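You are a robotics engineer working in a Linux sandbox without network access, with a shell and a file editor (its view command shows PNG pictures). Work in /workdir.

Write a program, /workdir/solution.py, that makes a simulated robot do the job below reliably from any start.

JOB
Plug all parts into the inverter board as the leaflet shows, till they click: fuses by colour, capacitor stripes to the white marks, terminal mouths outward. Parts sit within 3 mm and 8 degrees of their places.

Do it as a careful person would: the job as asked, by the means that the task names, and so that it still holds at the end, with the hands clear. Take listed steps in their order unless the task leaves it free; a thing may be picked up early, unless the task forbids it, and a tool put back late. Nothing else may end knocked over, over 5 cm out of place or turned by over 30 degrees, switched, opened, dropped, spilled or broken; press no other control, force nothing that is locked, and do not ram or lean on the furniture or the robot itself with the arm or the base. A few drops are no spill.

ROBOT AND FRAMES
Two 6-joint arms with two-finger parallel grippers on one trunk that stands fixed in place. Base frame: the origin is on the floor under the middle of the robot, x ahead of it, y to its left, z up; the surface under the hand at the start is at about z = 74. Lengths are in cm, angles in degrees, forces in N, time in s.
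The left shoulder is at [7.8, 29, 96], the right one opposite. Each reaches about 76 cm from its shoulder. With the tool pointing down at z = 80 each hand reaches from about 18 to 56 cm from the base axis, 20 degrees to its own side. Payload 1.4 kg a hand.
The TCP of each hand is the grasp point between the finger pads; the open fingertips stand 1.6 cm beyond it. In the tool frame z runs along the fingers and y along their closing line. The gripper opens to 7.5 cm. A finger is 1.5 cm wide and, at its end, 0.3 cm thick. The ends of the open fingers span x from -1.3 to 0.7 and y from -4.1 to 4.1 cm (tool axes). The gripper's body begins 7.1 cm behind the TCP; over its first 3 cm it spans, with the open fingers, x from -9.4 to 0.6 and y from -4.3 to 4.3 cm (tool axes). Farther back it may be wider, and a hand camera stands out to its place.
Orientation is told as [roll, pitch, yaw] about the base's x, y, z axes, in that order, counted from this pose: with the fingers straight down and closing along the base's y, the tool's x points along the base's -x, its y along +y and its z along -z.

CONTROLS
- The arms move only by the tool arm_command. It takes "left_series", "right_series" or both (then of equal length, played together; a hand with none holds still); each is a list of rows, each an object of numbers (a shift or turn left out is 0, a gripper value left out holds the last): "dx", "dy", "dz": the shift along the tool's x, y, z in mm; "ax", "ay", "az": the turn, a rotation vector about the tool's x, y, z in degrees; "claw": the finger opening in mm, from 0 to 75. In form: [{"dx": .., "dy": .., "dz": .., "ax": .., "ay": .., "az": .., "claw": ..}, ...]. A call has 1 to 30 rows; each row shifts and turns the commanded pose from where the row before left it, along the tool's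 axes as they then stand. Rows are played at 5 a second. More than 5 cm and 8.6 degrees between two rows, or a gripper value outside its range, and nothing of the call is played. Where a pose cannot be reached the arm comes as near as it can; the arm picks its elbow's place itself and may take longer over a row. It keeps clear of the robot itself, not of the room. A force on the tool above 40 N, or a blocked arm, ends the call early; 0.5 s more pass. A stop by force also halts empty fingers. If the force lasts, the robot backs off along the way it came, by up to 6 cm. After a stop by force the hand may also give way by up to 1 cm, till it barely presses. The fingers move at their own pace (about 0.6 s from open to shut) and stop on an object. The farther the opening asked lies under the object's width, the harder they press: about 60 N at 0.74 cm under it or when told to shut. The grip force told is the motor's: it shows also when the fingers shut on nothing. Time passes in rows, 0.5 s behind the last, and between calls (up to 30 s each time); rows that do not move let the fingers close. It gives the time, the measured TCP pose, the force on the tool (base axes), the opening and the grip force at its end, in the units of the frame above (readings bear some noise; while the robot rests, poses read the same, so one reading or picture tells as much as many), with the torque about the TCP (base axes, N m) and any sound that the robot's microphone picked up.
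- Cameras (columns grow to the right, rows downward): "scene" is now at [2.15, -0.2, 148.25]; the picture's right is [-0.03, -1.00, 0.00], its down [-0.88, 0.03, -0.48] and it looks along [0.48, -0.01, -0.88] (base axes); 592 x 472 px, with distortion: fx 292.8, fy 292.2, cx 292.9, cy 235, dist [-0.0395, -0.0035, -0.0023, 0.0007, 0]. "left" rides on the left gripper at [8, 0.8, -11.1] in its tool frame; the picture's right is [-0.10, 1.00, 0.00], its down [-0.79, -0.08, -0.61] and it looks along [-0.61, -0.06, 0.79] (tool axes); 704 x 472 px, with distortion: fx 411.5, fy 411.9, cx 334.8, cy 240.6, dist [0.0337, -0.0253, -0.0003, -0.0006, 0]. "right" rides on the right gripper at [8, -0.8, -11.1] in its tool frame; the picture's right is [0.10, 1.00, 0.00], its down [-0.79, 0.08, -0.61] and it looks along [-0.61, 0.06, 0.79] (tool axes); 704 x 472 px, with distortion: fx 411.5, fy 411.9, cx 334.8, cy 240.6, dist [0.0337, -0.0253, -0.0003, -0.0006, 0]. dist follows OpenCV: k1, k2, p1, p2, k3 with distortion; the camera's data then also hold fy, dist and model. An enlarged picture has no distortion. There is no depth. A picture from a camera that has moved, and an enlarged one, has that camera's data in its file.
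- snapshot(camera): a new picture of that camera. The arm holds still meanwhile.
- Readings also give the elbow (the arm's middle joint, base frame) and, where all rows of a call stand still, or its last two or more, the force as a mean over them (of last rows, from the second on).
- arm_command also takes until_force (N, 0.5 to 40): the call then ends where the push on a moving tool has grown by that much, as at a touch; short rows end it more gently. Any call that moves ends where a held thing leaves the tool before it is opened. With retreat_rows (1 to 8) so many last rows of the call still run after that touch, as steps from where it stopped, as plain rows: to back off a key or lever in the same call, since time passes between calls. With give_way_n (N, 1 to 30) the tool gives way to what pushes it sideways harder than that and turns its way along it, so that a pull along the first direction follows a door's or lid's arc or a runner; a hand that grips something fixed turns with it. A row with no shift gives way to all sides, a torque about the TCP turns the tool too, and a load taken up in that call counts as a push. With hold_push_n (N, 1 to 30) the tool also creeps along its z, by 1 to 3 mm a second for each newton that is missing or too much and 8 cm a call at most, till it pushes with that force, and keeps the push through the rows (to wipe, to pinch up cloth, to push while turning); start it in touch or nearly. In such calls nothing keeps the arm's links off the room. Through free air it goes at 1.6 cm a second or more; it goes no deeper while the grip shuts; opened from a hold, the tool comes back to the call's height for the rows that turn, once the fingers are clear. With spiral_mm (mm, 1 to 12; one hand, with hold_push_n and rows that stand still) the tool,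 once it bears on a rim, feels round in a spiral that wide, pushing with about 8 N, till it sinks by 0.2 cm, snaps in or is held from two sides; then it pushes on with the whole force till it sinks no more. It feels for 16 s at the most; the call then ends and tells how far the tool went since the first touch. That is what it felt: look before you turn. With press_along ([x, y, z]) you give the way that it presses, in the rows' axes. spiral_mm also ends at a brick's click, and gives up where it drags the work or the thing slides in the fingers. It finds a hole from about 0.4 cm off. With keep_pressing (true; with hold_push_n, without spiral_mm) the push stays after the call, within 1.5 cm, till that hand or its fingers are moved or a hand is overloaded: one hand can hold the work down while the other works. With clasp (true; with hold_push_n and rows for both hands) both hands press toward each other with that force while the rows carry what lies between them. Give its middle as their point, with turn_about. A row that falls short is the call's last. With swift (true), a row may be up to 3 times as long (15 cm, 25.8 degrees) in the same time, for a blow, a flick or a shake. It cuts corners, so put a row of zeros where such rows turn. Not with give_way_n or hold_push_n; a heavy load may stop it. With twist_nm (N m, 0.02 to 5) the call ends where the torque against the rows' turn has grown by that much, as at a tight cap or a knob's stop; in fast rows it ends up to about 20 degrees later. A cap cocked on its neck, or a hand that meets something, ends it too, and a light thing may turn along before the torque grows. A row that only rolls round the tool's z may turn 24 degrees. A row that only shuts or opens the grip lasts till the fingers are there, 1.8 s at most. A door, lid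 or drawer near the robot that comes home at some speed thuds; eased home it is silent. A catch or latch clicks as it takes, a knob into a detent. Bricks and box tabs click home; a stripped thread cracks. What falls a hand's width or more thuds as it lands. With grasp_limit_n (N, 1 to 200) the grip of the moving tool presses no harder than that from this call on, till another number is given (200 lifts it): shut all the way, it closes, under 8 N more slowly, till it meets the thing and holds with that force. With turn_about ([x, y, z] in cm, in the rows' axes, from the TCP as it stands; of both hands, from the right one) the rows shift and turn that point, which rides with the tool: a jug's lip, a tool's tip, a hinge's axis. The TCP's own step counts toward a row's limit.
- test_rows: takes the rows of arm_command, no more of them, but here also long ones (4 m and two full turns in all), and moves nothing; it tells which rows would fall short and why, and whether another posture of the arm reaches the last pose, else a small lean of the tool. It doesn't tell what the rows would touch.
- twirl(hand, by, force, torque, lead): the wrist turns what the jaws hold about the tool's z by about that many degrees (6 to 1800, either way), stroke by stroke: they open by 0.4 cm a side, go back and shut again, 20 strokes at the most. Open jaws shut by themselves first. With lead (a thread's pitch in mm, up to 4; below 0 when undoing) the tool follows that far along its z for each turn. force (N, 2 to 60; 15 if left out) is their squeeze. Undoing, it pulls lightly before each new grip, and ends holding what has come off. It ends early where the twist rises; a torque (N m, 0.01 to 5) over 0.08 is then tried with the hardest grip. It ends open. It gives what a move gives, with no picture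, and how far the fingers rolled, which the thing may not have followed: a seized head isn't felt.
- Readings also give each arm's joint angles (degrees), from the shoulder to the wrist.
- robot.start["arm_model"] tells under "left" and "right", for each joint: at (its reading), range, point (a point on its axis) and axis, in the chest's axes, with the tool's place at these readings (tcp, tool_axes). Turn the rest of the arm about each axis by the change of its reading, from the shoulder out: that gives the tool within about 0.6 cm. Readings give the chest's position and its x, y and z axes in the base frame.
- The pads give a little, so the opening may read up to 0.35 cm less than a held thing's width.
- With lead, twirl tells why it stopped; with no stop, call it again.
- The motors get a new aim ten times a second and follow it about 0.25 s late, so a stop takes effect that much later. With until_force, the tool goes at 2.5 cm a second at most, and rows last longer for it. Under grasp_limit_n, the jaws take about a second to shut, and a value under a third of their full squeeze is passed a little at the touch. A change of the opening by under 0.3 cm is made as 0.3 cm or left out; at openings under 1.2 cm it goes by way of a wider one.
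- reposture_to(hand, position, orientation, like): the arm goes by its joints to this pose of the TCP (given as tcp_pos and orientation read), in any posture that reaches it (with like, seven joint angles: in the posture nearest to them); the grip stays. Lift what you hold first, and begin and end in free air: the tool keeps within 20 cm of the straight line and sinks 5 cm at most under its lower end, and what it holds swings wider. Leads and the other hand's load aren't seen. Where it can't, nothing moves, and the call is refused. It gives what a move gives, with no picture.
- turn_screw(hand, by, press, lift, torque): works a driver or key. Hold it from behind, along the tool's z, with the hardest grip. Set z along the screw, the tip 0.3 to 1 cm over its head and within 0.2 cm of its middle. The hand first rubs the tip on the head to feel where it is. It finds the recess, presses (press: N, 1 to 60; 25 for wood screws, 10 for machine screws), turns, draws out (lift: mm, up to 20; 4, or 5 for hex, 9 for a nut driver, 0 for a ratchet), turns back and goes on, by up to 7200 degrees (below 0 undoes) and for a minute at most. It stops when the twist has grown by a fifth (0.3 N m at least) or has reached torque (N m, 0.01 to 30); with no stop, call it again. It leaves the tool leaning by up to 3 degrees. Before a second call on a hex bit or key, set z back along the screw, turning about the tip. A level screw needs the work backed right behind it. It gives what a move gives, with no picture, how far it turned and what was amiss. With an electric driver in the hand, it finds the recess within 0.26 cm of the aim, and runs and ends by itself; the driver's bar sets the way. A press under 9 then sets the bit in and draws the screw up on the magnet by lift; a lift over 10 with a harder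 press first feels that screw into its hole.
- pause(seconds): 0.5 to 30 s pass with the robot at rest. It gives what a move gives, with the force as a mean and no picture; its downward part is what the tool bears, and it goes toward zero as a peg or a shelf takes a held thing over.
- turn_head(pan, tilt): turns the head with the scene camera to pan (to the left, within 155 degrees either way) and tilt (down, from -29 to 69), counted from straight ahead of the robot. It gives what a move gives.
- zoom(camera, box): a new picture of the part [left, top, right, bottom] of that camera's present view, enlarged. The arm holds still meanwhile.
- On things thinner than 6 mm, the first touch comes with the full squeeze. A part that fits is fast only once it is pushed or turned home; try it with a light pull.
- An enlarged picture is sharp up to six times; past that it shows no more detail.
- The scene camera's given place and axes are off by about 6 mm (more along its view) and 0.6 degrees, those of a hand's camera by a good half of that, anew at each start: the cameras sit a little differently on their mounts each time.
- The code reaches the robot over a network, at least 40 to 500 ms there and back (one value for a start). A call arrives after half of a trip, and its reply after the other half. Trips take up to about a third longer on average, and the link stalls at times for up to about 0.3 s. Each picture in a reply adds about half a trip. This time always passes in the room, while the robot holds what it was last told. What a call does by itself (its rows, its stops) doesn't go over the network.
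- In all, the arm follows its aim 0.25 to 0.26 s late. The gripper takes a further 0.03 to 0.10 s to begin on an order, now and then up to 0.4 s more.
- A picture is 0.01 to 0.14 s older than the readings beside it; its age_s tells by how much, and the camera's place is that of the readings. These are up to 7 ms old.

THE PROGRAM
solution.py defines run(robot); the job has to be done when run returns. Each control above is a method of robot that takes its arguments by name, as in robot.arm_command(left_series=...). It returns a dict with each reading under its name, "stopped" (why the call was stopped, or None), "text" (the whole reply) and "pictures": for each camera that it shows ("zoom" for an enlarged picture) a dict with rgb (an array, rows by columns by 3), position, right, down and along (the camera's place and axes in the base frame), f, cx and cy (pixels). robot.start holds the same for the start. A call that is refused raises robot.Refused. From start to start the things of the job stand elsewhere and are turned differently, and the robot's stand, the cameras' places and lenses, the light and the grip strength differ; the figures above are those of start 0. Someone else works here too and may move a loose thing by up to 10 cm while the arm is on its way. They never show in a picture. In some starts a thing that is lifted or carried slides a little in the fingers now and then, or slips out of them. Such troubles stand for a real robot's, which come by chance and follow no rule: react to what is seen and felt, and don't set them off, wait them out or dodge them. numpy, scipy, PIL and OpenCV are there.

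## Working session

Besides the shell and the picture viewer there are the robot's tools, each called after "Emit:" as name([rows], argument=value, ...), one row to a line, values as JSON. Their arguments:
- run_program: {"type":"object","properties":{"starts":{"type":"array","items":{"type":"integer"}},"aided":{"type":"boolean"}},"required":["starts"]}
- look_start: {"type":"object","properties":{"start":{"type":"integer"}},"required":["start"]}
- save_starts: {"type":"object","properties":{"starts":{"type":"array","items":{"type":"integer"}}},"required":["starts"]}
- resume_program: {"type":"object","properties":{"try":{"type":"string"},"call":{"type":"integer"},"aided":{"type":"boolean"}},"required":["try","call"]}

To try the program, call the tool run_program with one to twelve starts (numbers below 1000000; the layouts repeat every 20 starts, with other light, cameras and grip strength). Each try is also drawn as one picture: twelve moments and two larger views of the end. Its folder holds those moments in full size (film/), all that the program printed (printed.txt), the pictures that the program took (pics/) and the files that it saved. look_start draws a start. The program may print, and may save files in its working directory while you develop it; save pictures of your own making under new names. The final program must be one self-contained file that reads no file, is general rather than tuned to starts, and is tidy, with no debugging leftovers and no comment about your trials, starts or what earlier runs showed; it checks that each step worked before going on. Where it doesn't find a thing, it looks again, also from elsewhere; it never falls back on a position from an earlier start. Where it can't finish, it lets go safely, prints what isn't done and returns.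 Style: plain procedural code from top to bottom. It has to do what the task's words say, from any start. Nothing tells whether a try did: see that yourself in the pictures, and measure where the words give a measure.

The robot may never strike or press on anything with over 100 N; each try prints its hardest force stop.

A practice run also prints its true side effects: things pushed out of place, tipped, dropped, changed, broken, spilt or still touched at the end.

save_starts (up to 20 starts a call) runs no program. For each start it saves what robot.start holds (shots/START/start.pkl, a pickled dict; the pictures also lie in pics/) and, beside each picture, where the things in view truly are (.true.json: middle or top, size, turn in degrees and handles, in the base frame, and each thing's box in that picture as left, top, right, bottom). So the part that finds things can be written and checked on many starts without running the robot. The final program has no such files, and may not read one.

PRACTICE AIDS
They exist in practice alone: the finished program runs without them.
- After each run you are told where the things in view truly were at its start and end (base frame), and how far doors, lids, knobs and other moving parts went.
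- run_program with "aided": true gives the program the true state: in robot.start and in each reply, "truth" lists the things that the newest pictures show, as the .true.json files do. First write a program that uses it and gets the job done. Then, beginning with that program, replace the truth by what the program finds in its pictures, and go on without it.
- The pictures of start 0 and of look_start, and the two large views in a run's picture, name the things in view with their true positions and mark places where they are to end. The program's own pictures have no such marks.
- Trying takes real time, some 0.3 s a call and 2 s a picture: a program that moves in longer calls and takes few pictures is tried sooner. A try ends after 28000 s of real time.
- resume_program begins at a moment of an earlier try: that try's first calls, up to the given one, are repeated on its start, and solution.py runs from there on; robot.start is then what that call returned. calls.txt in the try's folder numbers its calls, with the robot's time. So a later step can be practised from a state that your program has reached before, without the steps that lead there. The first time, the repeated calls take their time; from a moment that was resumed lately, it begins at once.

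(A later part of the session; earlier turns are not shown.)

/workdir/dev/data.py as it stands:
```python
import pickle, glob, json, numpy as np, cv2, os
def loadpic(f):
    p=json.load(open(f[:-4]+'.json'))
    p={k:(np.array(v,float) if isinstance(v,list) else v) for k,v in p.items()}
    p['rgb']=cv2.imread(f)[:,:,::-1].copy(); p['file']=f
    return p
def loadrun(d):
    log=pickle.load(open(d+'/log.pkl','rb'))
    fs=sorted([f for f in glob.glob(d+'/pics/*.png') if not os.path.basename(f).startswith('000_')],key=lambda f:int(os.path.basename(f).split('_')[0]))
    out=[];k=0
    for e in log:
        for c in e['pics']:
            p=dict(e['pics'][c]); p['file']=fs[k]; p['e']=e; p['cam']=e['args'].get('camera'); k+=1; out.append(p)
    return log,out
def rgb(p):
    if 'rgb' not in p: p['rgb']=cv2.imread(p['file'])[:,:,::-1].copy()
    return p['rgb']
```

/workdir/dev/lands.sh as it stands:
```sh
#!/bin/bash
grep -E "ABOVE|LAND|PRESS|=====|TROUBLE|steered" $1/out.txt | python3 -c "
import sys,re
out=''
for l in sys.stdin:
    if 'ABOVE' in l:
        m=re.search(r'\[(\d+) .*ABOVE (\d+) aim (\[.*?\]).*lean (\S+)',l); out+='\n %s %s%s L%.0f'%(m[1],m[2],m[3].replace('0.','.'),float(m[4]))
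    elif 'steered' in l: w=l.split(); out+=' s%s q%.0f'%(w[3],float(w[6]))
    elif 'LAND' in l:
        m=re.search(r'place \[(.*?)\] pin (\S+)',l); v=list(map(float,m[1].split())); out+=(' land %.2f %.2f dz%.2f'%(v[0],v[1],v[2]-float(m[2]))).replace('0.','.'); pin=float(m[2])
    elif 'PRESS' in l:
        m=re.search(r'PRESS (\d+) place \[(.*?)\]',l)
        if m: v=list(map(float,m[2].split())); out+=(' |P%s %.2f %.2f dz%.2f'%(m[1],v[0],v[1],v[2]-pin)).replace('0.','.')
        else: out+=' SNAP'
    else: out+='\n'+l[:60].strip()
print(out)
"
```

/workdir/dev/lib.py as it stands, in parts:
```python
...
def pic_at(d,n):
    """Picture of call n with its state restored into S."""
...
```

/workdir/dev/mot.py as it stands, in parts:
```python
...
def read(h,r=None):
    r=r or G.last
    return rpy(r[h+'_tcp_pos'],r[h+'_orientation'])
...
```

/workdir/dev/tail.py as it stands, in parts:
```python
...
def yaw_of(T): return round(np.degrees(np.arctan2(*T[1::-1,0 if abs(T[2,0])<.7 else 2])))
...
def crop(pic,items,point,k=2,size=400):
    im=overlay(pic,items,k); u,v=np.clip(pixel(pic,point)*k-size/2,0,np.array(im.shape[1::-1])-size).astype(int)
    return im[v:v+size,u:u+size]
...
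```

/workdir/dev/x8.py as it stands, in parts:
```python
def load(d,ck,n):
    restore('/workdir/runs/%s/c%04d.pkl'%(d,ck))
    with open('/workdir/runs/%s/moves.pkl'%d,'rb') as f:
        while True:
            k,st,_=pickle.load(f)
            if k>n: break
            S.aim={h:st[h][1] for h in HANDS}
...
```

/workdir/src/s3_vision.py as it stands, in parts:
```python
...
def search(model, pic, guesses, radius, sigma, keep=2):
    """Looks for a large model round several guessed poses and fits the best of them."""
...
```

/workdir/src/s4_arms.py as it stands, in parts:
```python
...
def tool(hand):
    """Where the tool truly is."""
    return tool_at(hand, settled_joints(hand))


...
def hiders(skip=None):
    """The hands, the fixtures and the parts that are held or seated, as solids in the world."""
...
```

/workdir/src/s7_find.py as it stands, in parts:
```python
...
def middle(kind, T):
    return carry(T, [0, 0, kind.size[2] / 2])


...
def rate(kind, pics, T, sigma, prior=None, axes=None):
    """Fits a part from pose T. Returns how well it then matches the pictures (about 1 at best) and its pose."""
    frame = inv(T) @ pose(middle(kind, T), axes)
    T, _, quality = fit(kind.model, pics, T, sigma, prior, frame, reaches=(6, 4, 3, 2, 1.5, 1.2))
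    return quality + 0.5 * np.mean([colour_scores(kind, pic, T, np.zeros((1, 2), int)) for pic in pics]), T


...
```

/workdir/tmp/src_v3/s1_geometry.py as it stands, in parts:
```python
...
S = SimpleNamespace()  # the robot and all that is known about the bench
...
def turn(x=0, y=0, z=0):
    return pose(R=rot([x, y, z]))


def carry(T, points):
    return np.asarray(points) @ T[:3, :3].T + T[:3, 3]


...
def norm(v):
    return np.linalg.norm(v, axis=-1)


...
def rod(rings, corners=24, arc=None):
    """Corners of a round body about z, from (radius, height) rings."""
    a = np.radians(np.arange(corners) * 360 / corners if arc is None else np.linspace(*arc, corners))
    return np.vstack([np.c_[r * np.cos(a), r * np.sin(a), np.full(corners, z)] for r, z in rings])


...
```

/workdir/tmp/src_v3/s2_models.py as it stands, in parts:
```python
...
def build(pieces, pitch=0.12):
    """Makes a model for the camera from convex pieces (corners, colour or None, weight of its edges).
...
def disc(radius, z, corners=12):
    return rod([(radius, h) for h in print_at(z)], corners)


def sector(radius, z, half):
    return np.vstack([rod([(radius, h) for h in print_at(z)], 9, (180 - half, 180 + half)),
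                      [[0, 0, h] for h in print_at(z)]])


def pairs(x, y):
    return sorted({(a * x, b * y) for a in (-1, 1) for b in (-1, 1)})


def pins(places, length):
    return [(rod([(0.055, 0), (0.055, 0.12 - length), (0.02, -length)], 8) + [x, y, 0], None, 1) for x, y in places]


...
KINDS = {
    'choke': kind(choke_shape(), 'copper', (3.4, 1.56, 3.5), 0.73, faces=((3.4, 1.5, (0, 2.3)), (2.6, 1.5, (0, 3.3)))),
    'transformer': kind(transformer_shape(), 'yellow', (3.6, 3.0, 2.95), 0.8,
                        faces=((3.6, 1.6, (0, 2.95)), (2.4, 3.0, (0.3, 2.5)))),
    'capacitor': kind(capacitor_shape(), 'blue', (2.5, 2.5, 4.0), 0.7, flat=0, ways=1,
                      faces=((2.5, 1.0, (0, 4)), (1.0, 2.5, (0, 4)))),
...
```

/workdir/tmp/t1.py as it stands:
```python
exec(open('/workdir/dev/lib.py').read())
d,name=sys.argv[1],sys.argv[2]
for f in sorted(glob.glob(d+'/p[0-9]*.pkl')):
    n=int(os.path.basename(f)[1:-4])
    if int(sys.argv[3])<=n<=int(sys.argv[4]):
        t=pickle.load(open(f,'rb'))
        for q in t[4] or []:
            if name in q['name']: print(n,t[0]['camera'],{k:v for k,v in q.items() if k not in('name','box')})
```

```bash
cd /workdir && export OMP_NUM_THREADS=1 && bash dev/lands.sh runs/028_start6 | sed -n 1,32p; awk -F'[][ ]' '$2>=188 && $2<=222' runs/028_start6/out.txt | cut -c1-200; python3 tmp/t1.py runs/028_start6 capacitor 200 260 | grep -v "77.9\]\|75.2\]" | cut -c1-160 | head -24
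```

```text
 92 0[-.00 -.00] L0 s2 q58 land -.19 -.12 dz-.24 |P12 .02 .01 dz-.15
 104 0[-.00 -.00] L0 s3 q57 land -.23 -.09 dz.02 |P12 .07 .18 dz.11
 116 1[-.03 -.07] L1 s5 q57 land -.17 -.05 dz-.09 SNAP
[126 251s] ===== choke True took 155 real 355
 153 0[-.00 -.00] L21 s4 q66 land -.08 -.07 dz-.67 |P12 -.10 -.03 dz-.61 SNAP
[164 326s] ===== transformer True took 74 real 449
 178 0[-.00 -.00] L8
 181 1[-.00 -.00] L9 s2 q50 land -.05 -.02 dz-.15 SNAP
[188 374s] ===== capacitor True took 42 real 504
 200 0[-.00 -.00] L30 s1 q56 land .01 .14 dz-.19 |P12 .12 .10 dz-.05
 213 0[-.00 -.00] L29 s4 q57 land .12 -.13 dz-.34 |P12 .23 -.16 dz-.01
 226 1[-.09 .06] L31 s2 q60 land .11 .03 dz-.16 |P12 .09 .05 dz-.08
 237 2[-.17 .04] L31 s1 q60 land .07 -.10 dz-.04 |P12 .10 .06 dz-.07
 247 3[-.22 -.02] L30 s3 q61 land -.08 .03 dz-.07 |P12 -.07 .08 dz-.09
 259 4[-.21 -.07] L31 s3 q60 land -.14 -.14 dz-.16 |P12 -.04 -.20 dz.00
 271 5[-.21 -.01] L31 s9 q61 land .12 -.08 dz-.10 |P12 -.06 .07 dz-.08
 289 6[-.16 -.09] L31 s1 q62 land .07 -.07 dz-.07 |P12 -.05 .06 dz-.07
 299 7[-.14 -.15] L32 s1 q63 land .04 -.04 dz-.08 |P12 .02 .03 dz-.05
 309 8[-.15 -.19] L32 s2 q64 land .15 -.16 dz-.07 |P12 -.03 .03 dz.04
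 320 9[-.14 -.23] L32 s2 q64 land .00 -.19 dz-.18 |P12 .02 -.18 dz.00
 331 10[-.23 -.19] L32 s1 q64 land .01 -.04 dz-.14 |P12 -.02 .03 dz.01
[338 597s] TROUBLE the capacitor does not find its holes
 377 0[-.00 -.00] L20 s1 q63 land -.09 -.12 dz-.20 |P12 -.06 .03 dz-.34 SNAP
[386 723s] ===== capacitor True took 349 real 1044
 440 0[-.00 -.00] L30 s2 q65 land .12 -.05 dz-.12 |P12 .12 .02 dz.05
 452 0[-.00 -.00] L30 s3 q66 land .03 -.17 dz-.17 |P12 .26 -.22 dz.02
 464 1[-.10 .09] L30 s2 q66 land -.06 .01 dz-.26 SNAP
[471 917s] ===== capacitor True took 194 real 1285
 511 0[-.00 -.00] L10 s2 q64 land .12 .01 dz-.68 |P12 .11 .03 dz-.54 SNAP
[520 1039s] ===== heat sink True took 111 real 1438
 545 0[-.00 -.00] L11 s2 q100 land .04 .02 dz-.28 |P12 .02 .04 dz-.40 SNAP
[188 374s] ===== capacitor True took 42 real 504
[188 374s] FETCH capacitor left cost 3.74 at [45 10 77] lean 29.67 w 2.50
[191 387s]   examine capacitor 0.96 [-.14 .75 .01 1.45 .24 -1.38]
[193 394s]   half way [0.09 -.05 .02 .01 .26 .14] F=[-6  2  2] open 5.03
[194 396s]   close_in [-.07 .10 -.02 -.22 -.05 -.02] F=[-5  2  3]
[195 397s]   gripped 2.30 of 2.50
[197 399s]   held capacitor gap 2.30 [0.76 .84] [0.77 .92] [0.77 .92] [0.62 .78] [0.69 .89]
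[197 399s]      moved 0.92 [-.05 -.35 .05 .20 -1.42 5.50]
[197 399s] OPTIONS capacitor left direct 2.22 handover None limit 12.90
[200 405s]   weak board left 0.16
[200 405s]   then 0.62
[200 405s]   held capacitor gap 2.30 [0.89 .97] [0.89 .97] [0.89 .97] [0.78 .96] [0.63 .91]
[200 405s]      moved 0.97 [-.02 -.02 -.01 -.00 .13 .39]
[200 405s]  ABOVE 0 aim [-.00 -.00] place [0.29 .10 2.19 .43 -.39 .32] seat [-.24 -.02 -.39 -.22 .40 -.03] lean 29.90 watched False
[201 407s]    steered 1 0.01 q3 55.65
[202 409s]  LAND place [0.01 .14 .51 .04 .36 .63] pin 0.70 F=[-6  4  6]
[204 411s]   held capacitor gap 2.30 [0.95 1.05] [0.94 1.04] [0.94 1.04] [0.61 .97] [0.81 1.00]
[204 411s]      moved 1.05 [-.01 -.00 .01 .09 .12 .21]
[204 411s]  PRESS 12 place [0.12 .10 .65 .41 .45 .92] F=[ 1 -1 17] False
[206 415s] OPTIONS capacitor left direct 2.19 handover None limit 12.90
[207 416s]   side views 98 [1.46 1.53 1.54]
[208 426s]   text: stopped in row 23 (left hand): the arm was blocked (arm near the other arm); the commanded pose is now the measured one
[213 432s]   held capacitor gap 2.30 [0.85 .99] [0.85 .99] [0.85 .99] [0.69 .83] [0.77 .93] [0.85 .99] [0.85 .99] [0.76 .92] [0.69 .83]
[213 432s]      moved 0.99 [0.01 .04 -.01 -.24 .21 .16]
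[213 432s]  ABOVE 0 aim [-.00 -.00] place [0.10 -.17 1.51 -.52 .04 .17] seat [-.21 .06 -.20 -.10 .41 -.00] lean 29.21 watched True
[217 439s]    steered 4 0.04 q3 56.60
[218 441s]  LAND place [0.12 -.13 .36 -.72 -.13 .14] pin 0.70 F=[0 1 5]
[221 443s]   held capacitor gap 2.30 [0.79 1.01] [0.79 1.02] [0.79 1.02] [0.70 .90] [0.64 .84] [0.79 1.02] [0.79 1.02] [0.69 .90] [0.60 .76]
[221 443s]      moved 1.02 [-.03 -.07 .00 -.96 .30 .29]
[221 443s]  PRESS 12 place [0.23 -.16 .69 -1.20 .01 .42] F=[ 3 -2 16] False
200 left {'centre': [52.7, -9.1, 77.8], 'size': [2.5, 2.5, 4.7], 'yaw': -90.0, 'tilt': 0, 'foot_top_z': [75.5, 80.2]}
200 left {'centre': [52.7, -4.7, 80.0], 'size': [2.5, 2.5, 4.7], 'yaw': -95.0, 'tilt': 1, 'foot_top_z': [77.7, 82.4]}
204 left {'centre': [52.7, -9.1, 77.8], 'size': [2.5, 2.5, 4.7], 'yaw': -90.0, 'tilt': 0, 'foot_top_z': [75.5, 80.2]}
204 left {'centre': [52.7, -4.5, 78.5], 'size': [2.5, 2.5, 4.7], 'yaw': -95.0, 'tilt': 2, 'foot_top_z': [76.1, 80.9]}
212 left {'centre': [52.7, -9.1, 77.8], 'size': [2.5, 2.5, 4.7], 'yaw': -90.0, 'tilt': 0, 'foot_top_z': [75.5, 80.2]}
212 left {'centre': [52.4, -4.5, 79.4], 'size': [2.5, 2.5, 4.7], 'yaw': -96.0, 'tilt': 2, 'foot_top_z': [77.0, 81.8]}
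213 right {'centre': [52.7, -9.1, 77.8], 'size': [2.5, 2.5, 4.7], 'yaw': -90.0, 'tilt': 0, 'foot_top_z': [75.5, 80.2]}
213 right {'centre': [52.5, -4.5, 79.4], 'size': [2.5, 2.5, 4.7], 'yaw': -96.0, 'tilt': 2, 'foot_top_z': [77.0, 81.8]}
220 left {'centre': [52.7, -9.1, 77.8], 'size': [2.5, 2.5, 4.7], 'yaw': -90.0, 'tilt': 0, 'foot_top_z': [75.5, 80.2]}
220 left {'centre': [52.5, -4.6, 78.6], 'size': [2.5, 2.5, 4.7], 'yaw': -96.0, 'tilt': 2, 'foot_top_z': [76.2, 80.9]}
221 right {'centre': [52.7, -9.1, 77.8], 'size': [2.5, 2.5, 4.7], 'yaw': -90.0, 'tilt': 0, 'foot_top_z': [75.5, 80.2]}
221 right {'centre': [52.5, -4.6, 78.6], 'size': [2.5, 2.5, 4.7], 'yaw': -96.0, 'tilt': 1, 'foot_top_z': [76.2, 80.9]}
225 left {'centre': [52.7, -9.1, 77.8], 'size': [2.5, 2.5, 4.7], 'yaw': -90.0, 'tilt': 0, 'foot_top_z': [75.5, 80.2]}
225 left {'centre': [52.7, -4.5, 79.8], 'size': [2.5, 2.5, 4.7], 'yaw': -96.0, 'tilt': 0, 'foot_top_z': [77.4, 82.1]}
226 right {'centre': [52.7, -9.1, 77.8], 'size': [2.5, 2.5, 4.7], 'yaw': -90.0, 'tilt': 0, 'foot_top_z': [75.5, 80.2]}
226 right {'centre': [52.7, -4.4, 79.7], 'size': [2.5, 2.5, 4.7], 'yaw': -96.0, 'tilt': 0, 'foot_top_z': [77.3, 82.1]}
231 left {'centre': [52.7, -9.1, 77.8], 'size': [2.5, 2.5, 4.7], 'yaw': -90.0, 'tilt': 0, 'foot_top_z': [75.5, 80.2]}
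231 left {'centre': [52.7, -4.5, 78.5], 'size': [2.5, 2.5, 4.7], 'yaw': -96.0, 'tilt': 1, 'foot_top_z': [76.1, 80.8]}
232 right {'centre': [52.7, -9.1, 77.8], 'size': [2.5, 2.5, 4.7], 'yaw': -90.0, 'tilt': 0, 'foot_top_z': [75.5, 80.2]}
232 right {'centre': [52.7, -4.5, 78.5], 'size': [2.5, 2.5, 4.7], 'yaw': -96.0, 'tilt': 1, 'foot_top_z': [76.1, 80.8]}
236 left {'centre': [52.7, -9.1, 77.8], 'size': [2.5, 2.5, 4.7], 'yaw': -90.0, 'tilt': 0, 'foot_top_z': [75.5, 80.2]}
236 left {'centre': [52.8, -4.2, 79.8], 'size': [2.5, 2.5, 4.7], 'yaw': -96.0, 'tilt': 0, 'foot_top_z': [77.4, 82.1]}
237 right {'centre': [52.7, -9.1, 77.8], 'size': [2.5, 2.5, 4.7], 'yaw': -90.0, 'tilt': 0, 'foot_top_z': [75.5, 80.2]}
237 right {'centre': [52.8, -4.2, 79.8], 'size': [2.5, 2.5, 4.7], 'yaw': -96.0, 'tilt': 0, 'foot_top_z': [77.4, 82.1]}
```

```bash
cd /workdir && export OMP_NUM_THREADS=1 && python3 tmp/t1.py runs/028_start6 capacitor 185 340 | grep -v "77.8\]\|75.2\]\|right" | awk '{print $1,$4,$5,$6,$12,$14}' | tr -d '[],' | awk '$4<79 || $1<199 {printf "%s; ", $0}'; rm -f tmp/m.png; python3 mont.py tmp/m.png 3 1 runs/028_start6/o0191_examine.jpg runs/028_start6/o0197_held.jpg runs/028_start6/o0200_held.jpg runs/028_start6/o0232_held.jpg runs/028_start6/o0232_side.jpg runs/028_start6/o0237_side.jpg; sed -n '/^def capacitor_shape/,/^def /p' src/s2_models.py; cat src/s3_vision.py | sed -n 60,199p
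```

```text
191 45.9 10.8 77.0 -89.0 0; 197 45.8 11.0 78.2 -90.0 1; 204 52.7 -4.5 78.5 -95.0 2; 220 52.5 -4.6 78.6 -96.0 2; 231 52.7 -4.5 78.5 -96.0 1; 241 52.7 -4.4 78.5 -96.0 0; 253 52.7 -4.3 78.5 -96.0 0; 265 52.5 -4.4 78.6 -96.0 1; 283 52.7 -4.3 78.5 -96.0 0; 293 52.7 -4.3 78.5 -96.0 0; 303 52.7 -4.4 78.5 -96.0 1; 314 52.7 -4.3 78.6 -96.0 1; 325 52.5 -4.4 78.5 -96.0 1; 335 52.7 -4.4 78.6 -96.0 1; def capacitor_shape():
    return [(rod([(1.15, 0), (1.256, 0.106), (1.256, 3.894), (1.15, 4)]), 'blue', 1),
            (disc(1.06, 4, 24), 'dark', 1), (sector(1.06, 4.01, 66), 'white', 1),
            (rod([(1.27, 0.07), (1.27, 3.88)], 4, (158, 202)), 'white', 1)] + pins(pairs(0.5, 0), 0.7)


def relay_shape():
def unhidden(rows, model, pic, T):
    rows = rows[in_frame(pic, carry(T, rows[:, :3]))]
    eye = carry(inv(T), pic['pose'][:3, 3])
    rows = rows[~hidden(rows[:, :3], eye, model.solids)]
    return rows[~hidden(carry(T, rows[:, :3]), pic['pose'][:3, 3], pic['hiders'])]


def seen_edges(model, pic, T):
    """The outlines and creases of a model at pose T that the picture should show."""
    rows = model.edges
    view = unit(carry(inv(T), pic['pose'][:3, 3]) - rows[:, :3])
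    a, b = (view * rows[:, 6:9]).sum(1), (view * rows[:, 9:12]).sum(1)
    crease = ((rows[:, 6:9] * rows[:, 9:12]).sum(1) < 0.6) & (a > 0.06) & (b > 0.06)
    if 'held' in pic:  # creases hardly show in the shade of the fingers
        rows = np.c_[rows[:, :12], rows[:, 12] * np.where(crease, 0.4, 1)]
    return unhidden(rows[((a > 0) != (b > 0)) | crease], model, pic, T)


def seen_skin(model, pic, T):
    """Skin rows that the picture should show, with how squarely they face it in the last column."""
    rows = model.skin.copy()
    rows[:, 7] = (unit(carry(inv(T), pic['pose'][:3, 3]) - rows[:, :3]) * rows[:, 3:6]).sum(1)
    return unhidden(rows[rows[:, 7] > 0.15], model, pic, T)


def edge_pixels(pic, T, rows):
    """Camera-frame places, pixels, normals in the picture and weights of edge rows."""
    T = inv(pic['pose']) @ T
    C = carry(T, rows[:, :3])
    uv = lens(pic, C)
    along = lens(pic, C + 0.01 * rows[:, 3:6] @ T[:3, :3].T) - uv
    length = norm(along) + 1e-9
    weight = np.minimum(1, length * C[:, 2] / pic['f'] / 0.007) * rows[:, 12]
    return C, uv, along[:, ::-1] * [-1, 1] / length[:, None], weight


def log_colours(pic):
    if 'log' not in pic:
        pic['log'] = np.log(cv2.GaussianBlur(pic['rgb'].astype(np.float32), (0, 0), 0.7) + 25)
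    return pic['log']


def nearest_edges(pic, uv, normals, reach):
    """How far along each normal the picture has an edge, and how clear that edge is."""
    d = np.arange(-np.ceil(2 * reach) - 2, np.ceil(2 * reach) + 2.1, 0.5)
    places = (uv[:, None] + d[:, None] * normals[:, None]).astype(np.float32)
    aside = (normals[:, None, ::-1] * [1.2, -1.2]).astype(np.float32)
    profile = np.exp(sum(cv2.remap(log_colours(pic), places + s * aside, None, cv2.INTER_LINEAR,
                                   borderMode=cv2.BORDER_REPLICATE) for s in (-1, 0, 1)) / 3)
    slope, d = norm(profile[:, 3:] - profile[:, :-3]) / 1.5, (d[3:] + d[:-3]) / 2
    clear = slope / (slope + 0.025 * (profile[:, 3:] + profile[:, :-3]).mean(2))
    clear[:, 1:-1] *= (slope[:, 1:-1] >= slope[:, :-2]) & (slope[:, 1:-1] > slope[:, 2:])
    k = (clear * np.exp(-0.5 * (d / reach) ** 2))[:, 1:-1].argmax(1) + 1
    i = np.arange(len(k))
    a, b, c = slope[i, k - 1], slope[i, k], slope[i, k + 1]
    return d[k] + 0.25 * np.clip((a - c) / (a - 2 * b + c - 1e-6), -1, 1), clear[i, k] ** 2


def fit(model, pics, T, sigma, prior=None, frame=np.eye(4), reaches=(4, 3, 2, 1.5, 1.2, 1.2)):
    """Moves a model from pose T onto the edges in the pictures.

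    sigma: how far it may stray from the prior pose, as a nudge of the given frame of the model.
    Returns the pose, the information matrix of that nudge and the share of edges that match.
    """
    prior = T if prior is None else prior
    stiffness = np.diag(1 / np.square(sigma))
    for n, reach in enumerate(reaches):
        if n % 2 == 0:
            views = [(pic, rows) for pic in pics for rows in [seen_edges(model, pic, T)] if len(rows) > 9]
        if not views:
            return T, np.zeros((6, 6)), 0.
        table = []
        for pic, rows in views:
            C, uv, normals, weight = edge_pixels(pic, T, rows)
            F = inv(pic['pose']) @ T @ frame
            g = pic['f'] / C[:, 2:] * np.c_[normals, -(normals * C[:, :2]).sum(1) / C[:, 2]]
            table.append(np.column_stack([g @ F[:3, :3], np.radians(np.cross(C - F[:3, 3], g)) @ F[:3, :3],
                                          *nearest_edges(pic, uv, normals, reach), weight]))
        table = np.vstack(table)
        J, (miss, clear, weight) = table[:, :6], table[:, 6:].T
        pull, step = stiffness @ offset(prior @ frame, T @ frame), np.zeros(6)
        for width in (1, 0.6, 0.45, 0.45):
            w = weight * clear / (1 + ((miss - J @ step) / (reach * width)) ** 2) ** 2 * 0.6 / reach ** 2
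            information = J.T @ (J * w[:, None])
            step = np.linalg.solve(information + stiffness, J.T @ (w * miss) - pull)
        T = nudge(T @ frame, step) @ inv(frame)
    return T, information, (weight * clear * np.exp(-0.5 * ((miss - J @ step) / 0.9) ** 2)).sum() / weight.sum()


def edge_field(pic, blur):
    """The direction (as a doubled angle) and clearness of the edges at each pixel."""
    if ('field', blur) not in pic:
        gx, gy = (cv2.Sobel(log_colours(pic), -1, *order, scale=1 / 8) for order in ((1, 0), (0, 1)))
        xx, yy, xy = (gx * gx).sum(2), (gy * gy).sum(2), (gx * gy).sum(2)
        field = np.dstack([xx - yy, 2 * xy]) / (xx + yy + 0.005)[..., None]
        pic['field', blur] = cv2.GaussianBlur(field, (0, 0), blur).reshape(-1, 2) * np.float32(np.hypot(1, blur / 1.2))
    return pic['field', blur]


def shift_grid(radius, step):
    line = np.arange(-(radius // step), radius // step + 1) * step
    grid = np.stack(np.meshgrid(line, line), -1).reshape(-1, 2)
    return grid[norm(grid) <= radius + 0.5].astype(int)


def shifted_pixels(pic, uv, shifts):
    height, width = pic['rgb'].shape[:2]
    u, v = np.rint(uv).astype(int).T[:, :, None]
    return np.clip(v + shifts[:, 1], 0, height - 1) * width + np.clip(u + shifts[:, 0], 0, width - 1)


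def edge_scores(model, pic, T, shifts, blur):
    """How well the model's edges lie on the picture's, for each shift in pixels."""
    rows = seen_edges(model, pic, T)
    if len(rows) < 10:
        return np.zeros(len(shifts))
    _, uv, normals, weight = edge_pixels(pic, T, rows[::len(rows) // 300 + 1])
    field, i = edge_field(pic, blur), shifted_pixels(pic, uv, shifts)
    x, y = normals.T
    return ((weight * (x * x - y * y)) @ field[i, 0] + (weight * 2 * x * y) @ field[i, 1]) / weight.sum()


def swung(pic, T, shift):
    """Pose T, swung about the camera so that it appears shifted by so many pixels."""
    middle, eye = np.array(pic['rgb'].shape[1::-1]) / 2, pic['pose'][:3, 3]
    swing = rot(np.degrees(np.cross(sight(pic, middle), sight(pic, middle + shift))))
    return pose(eye - swing @ eye, swing) @ T


def search(model, pic, guesses, radius, sigma, keep=2):
    """Looks for a large model round several guessed poses and fits the best of them."""
    shifts, found = shift_grid(radius, 4), []
    for T in guesses:
        scores = edge_scores(model, pic, T, shifts, 2.5)
        found.append((scores.max(), swung(pic, T, shifts[scores.argmax()])))
    fits = []
    for _, T in sorted(found, key=lambda f: -f[0])[:keep]:
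        T = fit(model, [pic], T, sigma, reaches=(8, 8, 6, 5, 4, 3))[0]
        fits.append(fit(model, [pic], T, sigma, reaches=(3, 2, 2, 1.5, 1.2, 1.2)))
    return max(fits, key=lambda f: f[2])
```

View /workdir/tmp/m.png

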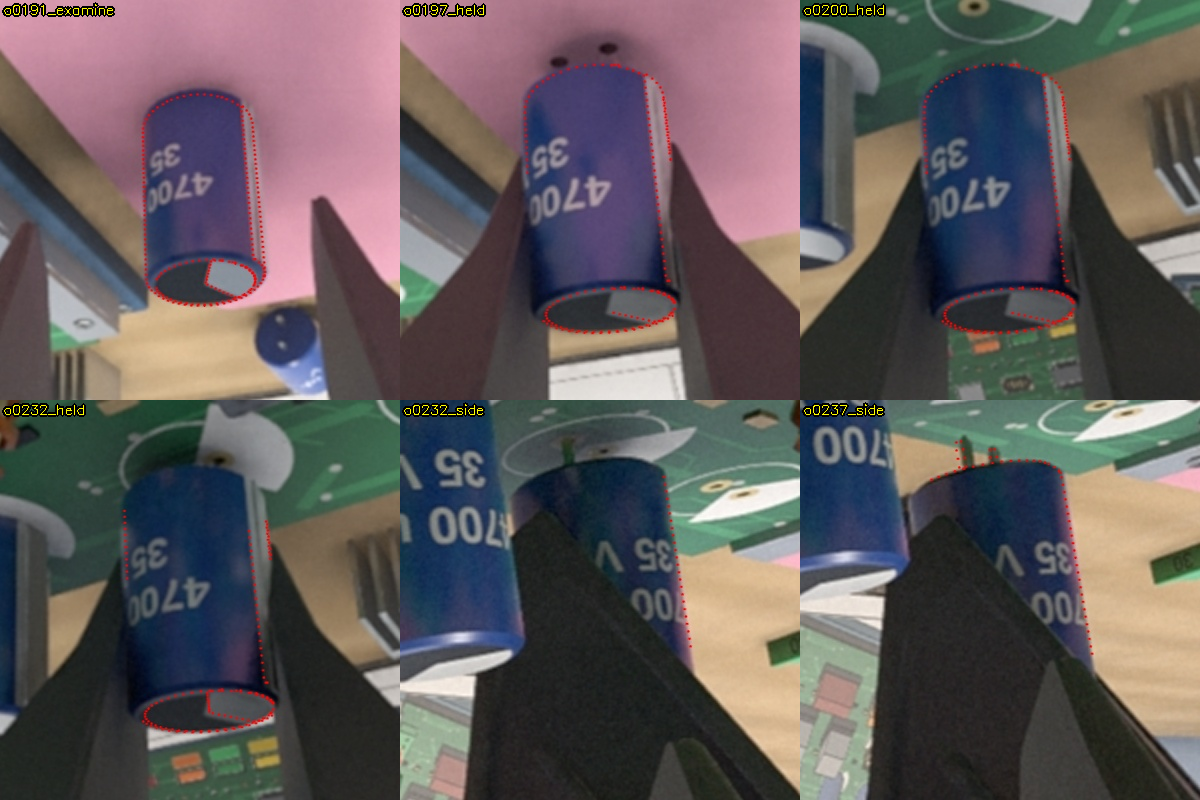

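```bash
cd /workdir && export OMP_NUM_THREADS=1 && cat > tmp/t2.py <<'E'
exec(open('/workdir/dev/lib.py').read())
import re
rows=[]
for d in sorted(glob.glob('runs/02[0238]_start*')):
    if not os.path.exists(d+'/out.txt'): continue
    last=None
    for l in open(d+'/out.txt'):
        if 'held ' in l and 'gap' in l: name=l.split('held ')[1].split(' gap')[0]
        if 'gripped' in l or ' taken' in l: last=None
        m=re.search(r'\[(\d+) .*ABOVE (\d+) .*place \[(.*?)\].*lean (\S+) watched (\S+)',l) or re.search(r'\[(\d+) .*ABOVE (\d+) .*place \[(.*?)\].*lean (\S+)()',l)
        if m and name=='capacitor' and last is None:
            n=int(m[1]); f=d+'/p%04d.pkl'%(n-(m[5]=='True'))
            if not os.path.exists(f): continue
            t=pickle.load(open(f,'rb'))
            if not t[4]: continue
            place=np.array(list(map(float,m[3].split())))
            q=[q for q in t[4] if 'capacitor' in q['name'] and q['centre'][2]>78.6]
            if not q: continue
            part=[p for p in t[2] if p[2]][0]; T=t[1][part[2]][0]@part[3]; eye=carry(inv(T),t[0]['pose'][:3,3])
            az=np.degrees(np.arctan2(-eye[1],-eye[0])); el=np.degrees(np.arctan2(eye[2]-4,norm(eye[:2])))
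            rows.append((az,el,place[5]-(q[0]['yaw']+90),d,n-(m[5]=='True'))); last=1
for r in sorted(rows): print('az %5.0f el %3.0f err %5.1f %s %d'%r)
pickle.dump(rows,open('tmp/spin.pkl','wb'))
E
python3 tmp/t2.py; sed -n '/^def rod/,/^def model/p' src/s2_models.py | head -60; sed -n '/^def rate/,/^def /p' src/s7_find.py
```

```text
az   -34 el  40 err   0.1 runs/028_start1 252
az   -20 el  50 err   0.1 runs/028_start13 369
az    12 el  22 err   0.3 runs/028_start6 440
az    64 el  40 err   1.3 runs/028_start13 482
az    66 el  19 err   5.3 runs/028_start6 200
az   122 el  22 err   0.7 runs/028_start10 226
az   125 el  13 err   2.9 runs/028_start1 199
az   139 el  30 err   0.2 runs/028_start6 376
az   140 el  36 err   0.0 runs/028_start6 181
az   145 el  49 err   0.1 runs/028_start1 151
az   145 el  50 err   0.1 runs/028_start13 387
az   160 el  50 err   0.2 runs/028_start10 156
az   160 el  49 err   0.2 runs/028_start1 169
az   160 el  50 err   0.4 runs/028_start10 173
def rate(kind, pics, T, sigma, prior=None, axes=None):
    """Fits a part from pose T. Returns how well it then matches the pictures (about 1 at best) and its pose."""
    frame = inv(T) @ pose(middle(kind, T), axes)
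    T, _, quality = fit(kind.model, pics, T, sigma, prior, frame, reaches=(6, 4, 3, 2, 1.5, 1.2))
    return quality + 0.5 * np.mean([colour_scores(kind, pic, T, np.zeros((1, 2), int)) for pic in pics]), T


def unlikely(kind, pic, T):
```

```bash
cd /workdir && export OMP_NUM_THREADS=1 && sed -n 1,75p src/s2_models.py; cat > tmp/t3.py <<'E'
exec(open('/workdir/dev/lib.py').read())
rows=pickle.load(open('tmp/spin.pkl','rb')); ims=[]
for az,el,err,d,n in sorted(rows):
    if round(az) not in (-34,12,64,66,125,140): continue
    p=pic_at(d,n); part=[q for q in S.parts if q.hand][0]; p['hiders']=hiders(part); p['held']=True
    T=tool(part.hand)@part.hold; k=part.kind
    s,T=rate(k,[p],T,[.2,.2,.2,1,1,8]); T=T@turn(z=-err)
    ims.append(crop(p,[(k.model,T)],middle(k,T),k=3,size=520))
cv2.imwrite('tmp/m.png',np.vstack([np.hstack(ims[:3]),np.hstack(ims[3:6])]))
E
rm -f tmp/m.png; python3 tmp/t3.py
```

```text
# ---------------------------------------------------------------- shapes of the things

# The ranges of hue, saturation and value of each colour, in a light in which the bench's wood looks like WOOD.
WOOD = np.array([200, 170, 122], np.float32)
ANY_HUE = (-99, 399)
SHADES = {
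    'wood': ((32, 41), (0.31, 0.49), (0.3, 1.3)),
    'foam': ((-38, -9), (0.17, 0.47), (0.5, 1.8)),
    'dark': (ANY_HUE, (0, 0.28), (0, 0.48)),
    'grey': (ANY_HUE, (0, 0.15), (0.4, 1.0)),
    'white': (ANY_HUE, (0, 0.2), (0.7, 2)),
    'blue': ((212, 245), (0.25, 1), (0.15, 2)),
    'red': ((-5, 8), (0.38, 0.8), (0.2, 0.85)),
    'green': ((118, 155), (0.35, 0.9), (0.25, 2)),
    'yellow': ((43, 68), (0.52, 1), (0.55, 2)),
    'orange': ((14, 32), (0.56, 1), (0.6, 2)),
    'copper': ((15, 38), (0.52, 1), (0.1, 0.65)),
}
COLOURS = list(SHADES)


def build(pieces, pitch=0.12):
    """Makes a model for the camera from convex pieces (corners, colour or None, weight of its edges).

    Edge rows: place, direction, the normals of both faces, weight. Skin rows: place, normal, colour, piece.
    """
    edges, skin, solids = [], [np.zeros((0, 8))], []
    rng = np.random.default_rng(0)
    for k, (corners, colour, weight) in enumerate(pieces):
        hull = ConvexHull(corners)
        normals = hull.equations[:, :3]
        if hull.volume / hull.area > 0.012:
            solids.append(planes(corners))
        for i, c in itertools.product(range(len(normals)), range(3)):
            j = hull.neighbors[i, c]
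            a, b = corners[hull.simplices[i, c - 1]], corners[hull.simplices[i, c - 2]]
            if weight and j > i and normals[i] @ normals[j] < 0.9999 and norm(b - a) > 0.06:
                n = max(1, int(norm(b - a) / pitch))
                edges.append(np.c_[a + (np.arange(n)[:, None] + 0.5) / n * (b - a),
                                   np.tile(np.r_[unit(b - a), normals[i], normals[j], weight], (n, 1))])
        if colour:
            faces = corners[hull.simplices]
            area = np.cumsum(norm(np.cross(faces[:, 1] - faces[:, 0], faces[:, 2] - faces[:, 0])) / 2)
            n = int(area[-1] * 10) + 1
            i = np.searchsorted(area, (np.arange(n) + 0.5) / n * area[-1])
            skin.append(np.c_[np.einsum('nk,nkd->nd', rng.dirichlet([1.6] * 3, n), faces[i]), normals[i],
                              np.tile([COLOURS.index(colour), k], (n, 1))])
    edges, skin = np.vstack(edges), np.vstack(skin)
    for k, piece in enumerate(pieces):
        faces = planes(piece[0])
        edges = edges[(edges[:, :3] @ faces[:, :3].T + faces[:, 3]).max(1) > -0.004]
        skin = skin[((skin[:, :3] @ faces[:, :3].T + faces[:, 3]).max(1) > 0.001) | (skin[:, 7] == k)]
    return SimpleNamespace(edges=edges, skin=skin, solids=solids, corners=np.vstack([p[0] for p in pieces]))


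def print_at(z):
    return z - 0.01, z + 0.01


def disc(radius, z, corners=12):
    return rod([(radius, h) for h in print_at(z)], corners)


def sector(radius, z, half):
    return np.vstack([rod([(radius, h) for h in print_at(z)], 9, (180 - half, 180 + half)),
                      [[0, 0, h] for h in print_at(z)]])


def pairs(x, y):
    return sorted({(a * x, b * y) for a in (-1, 1) for b in (-1, 1)})


def pins(places, length):
```

View /workdir/tmp/m.png

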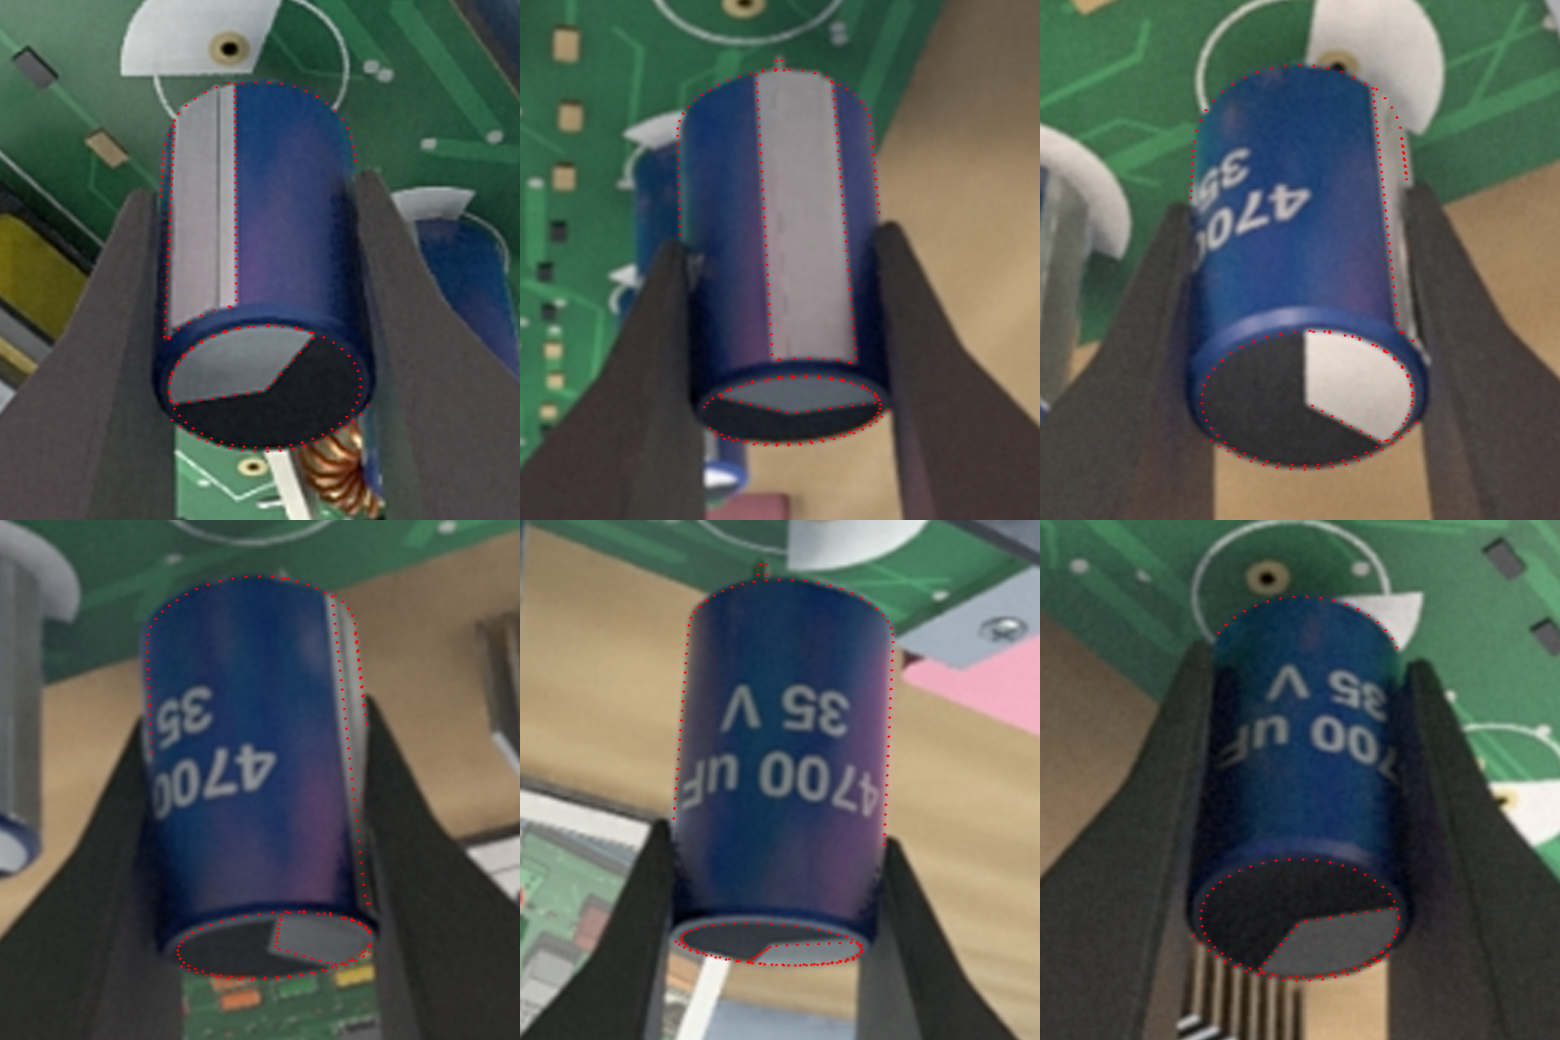

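```bash
cd /workdir && export OMP_NUM_THREADS=1 && cat > tmp/t4.py <<'E'
exec(open('/workdir/dev/lib.py').read())
import re
if not os.path.exists('tmp/spinset.pkl'):
    data=[]
    for d in sorted(glob.glob('runs/028_start*')):
        seen=0
        for l in open(d+'/out.txt'):
            if 'gripped' in l or ' taken' in l: seen=0
            m=re.search(r'\[(\d+) .*held capacitor',l)
            if not m or seen>=3: continue
            n=int(m[1]); t=pickle.load(open(d+'/p%04d.pkl'%n,'rb'))
            part=[p for p in t[2] if p[2]][0]
            if t[0]['camera']!=part[2]: n-=1; t=pickle.load(open(d+'/p%04d.pkl'%n,'rb'))
            T=t[1][part[2]][0]@part[3]
            q=[q for q in t[4] if 'capacitor' in q['name'] and norm(np.array(q['centre'])-middle(KINDS['capacitor'],T))<2 and q['tilt']<8]
            if not q: continue
            p=pic_at(d,n); part=[x for x in S.parts if x.hand][0]; p['hiders']=hiders(part); p['held']=True; seen+=1
            data.append((d,n,p,T,q[0]['yaw'],dict(S.balance),tool(part.hand)))
    pickle.dump(data,open('tmp/spinset.pkl','wb'))
data=pickle.load(open('tmp/spinset.pkl','rb'))
k=KINDS['capacitor']
def flat(corners,z): return np.vstack([np.c_[corners[:,:2],np.full(len(corners),z)],[*corners[:,:2].mean(0),z+.01]])
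def model(wedge,stripe,half=22,wh=66,pyr=True):
    w=sector(1.06,4.01,wh)
    return build([(rod([(1.15, 0), (1.256, 0.106), (1.256, 3.894), (1.15, 4)]), 'blue', 1),(disc(1.06, 4, 24), 'dark', 1), (flat(w,4.015) if pyr else w, 'white', wedge),
            (rod([(1.27, 0.07), (1.27, 3.88)], 4, (180-half, 180+half)), 'white', stripe)] + pins(pairs(0.5, 0), 0.7))
res=[]
for name,m in dict(now=model(1,1,pyr=False),pyr=model(1,1),w2=model(2.5,1),w2s=model(2.5,.4),w64=model(2.5,1,wh=63),h21=model(2.5,1,half=20.5),h23=model(2.5,1,half=23.5)).items():
    k.model=m; errs=[]
    for d,n,p,T,yaw,bal,A in data:
        S.balance=bal; e=[]
        for start in (-4,4):
            U=T@turn(z=(yaw-yaw_of(T)+180)%360-180+start) if 0 else T@turn(z=(yaw-np.degrees(np.arctan2(T[1,0],T[0,0]))+180)%360-180+start)
            h=inv(A)@U
            for _ in range(2): s,U=rate(k,[p],U,np.array([.2,.07,.2,.6,2,.6])+np.r_[0,0,0,8*abs(h[:3,2])],axes=A[:3,:3])
            e.append((np.degrees(np.arctan2(U[1,0],U[0,0]))-yaw+180)%360-180)
        errs.append(e)
    errs=np.array(errs); res.append(errs); print(name,'rms %.2f max %.1f'%(np.sqrt((errs**2).mean()),abs(errs).max()))
for i,(d,n,p,T,*_) in enumerate(data):
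    eye=carry(inv(T),p['pose'][:3,3]); az=np.degrees(np.arctan2(-eye[1],-eye[0])); el=np.degrees(np.arctan2(eye[2]-4,norm(eye[:2])))
    if max(abs(r[i]).max() for r in res)>1.8: print(d[5:],n,'az %.0f el %.0f'%(az,el),*[np.round(r[i],1) for r in res])
print(len(data))
E
python3 tmp/t4.py
```

```text
now rms 2.20 max 8.3
pyr rms 1.94 max 8.2
w2 rms 1.96 max 8.3
w2s rms 1.74 max 7.0
w64 rms 2.10 max 8.1
h21 rms 2.06 max 7.6
h23 rms 1.65 max 5.0
028_start1 199 az 125 el 13 [-2.7  4.4] [0.7 2.6] [1.2 2. ] [1.2 2. ] [-2.4  2.9] [1.2 2. ] [1.2 1.4]
028_start1 202 az 122 el 13 [-2.2  5.2] [0.3 4.2] [1.7 3.3] [1.7 3.3] [-0.9  2.8] [1.7 3.3] [1.7 0.9]
028_start1 211 az 121 el 13 [-3.6  4. ] [-0.3  2.2] [0.9 2.3] [0.9 2.3] [-1.9  3.5] [0.9 2.3] [0.9 2.2]
028_start10 226 az 122 el 22 [-0.3  2.7] [1.  1.3] [1.  1.1] [1.  1.1] [-0.7  0.8] [1.  1.1] [1.  1.1]
028_start13 482 az 64 el 40 [1.4 1.5] [1.6 1.6] [1. 1.] [0.6 0.6] [1.9 1.9] [1.1 2.2] [0.2 0.3]
028_start6 197 az 71 el 18 [-1.2  6.2] [-1.4  6.3] [-2.2  6.6] [-1.6  7. ] [-2.1  7. ] [-0.7  7.6] [-2.9  5. ]
028_start6 200 az 66 el 19 [4.9 5.5] [5.1 5.6] [5.1 5.7] [-1.8  5.9] [5.1 5.7] [0.8 6.8] [4.3 4.5]
028_start6 204 az 66 el 19 [-8.3  5.9] [-8.2  6. ] [-8.3  6.1] [-5.2  6.3] [-8.1  6.1] [-7.4  7.2] [4.7 4.8]
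028_start6 376 az 139 el 30 [-0.3  1.9] [0.4 1.1] [0.6 0.8] [0.6 0.8] [-1.3  2.9] [0.6 0.8] [0.6 0.8]
028_start6 381 az 139 el 30 [0.  3.7] [0.5 1.3] [0.7 1. ] [0.6 1. ] [-1.   1.3] [0.7 1. ] [0.6 1. ]
028_start6 440 az 12 el 22 [-1.1 -0.9] [-1.1 -1. ] [-1.1 -1.1] [-1.2 -1.1] [-1.2 -1.1] [0.3 0.5] [-2.5 -2.4]
028_start6 451 az 13 el 22 [0.8 1. ] [0.6 0.9] [0.5 0.7] [0.5 0.6] [0.5 0.6] [2.1 2.3] [-1.4 -1.3]
34
```

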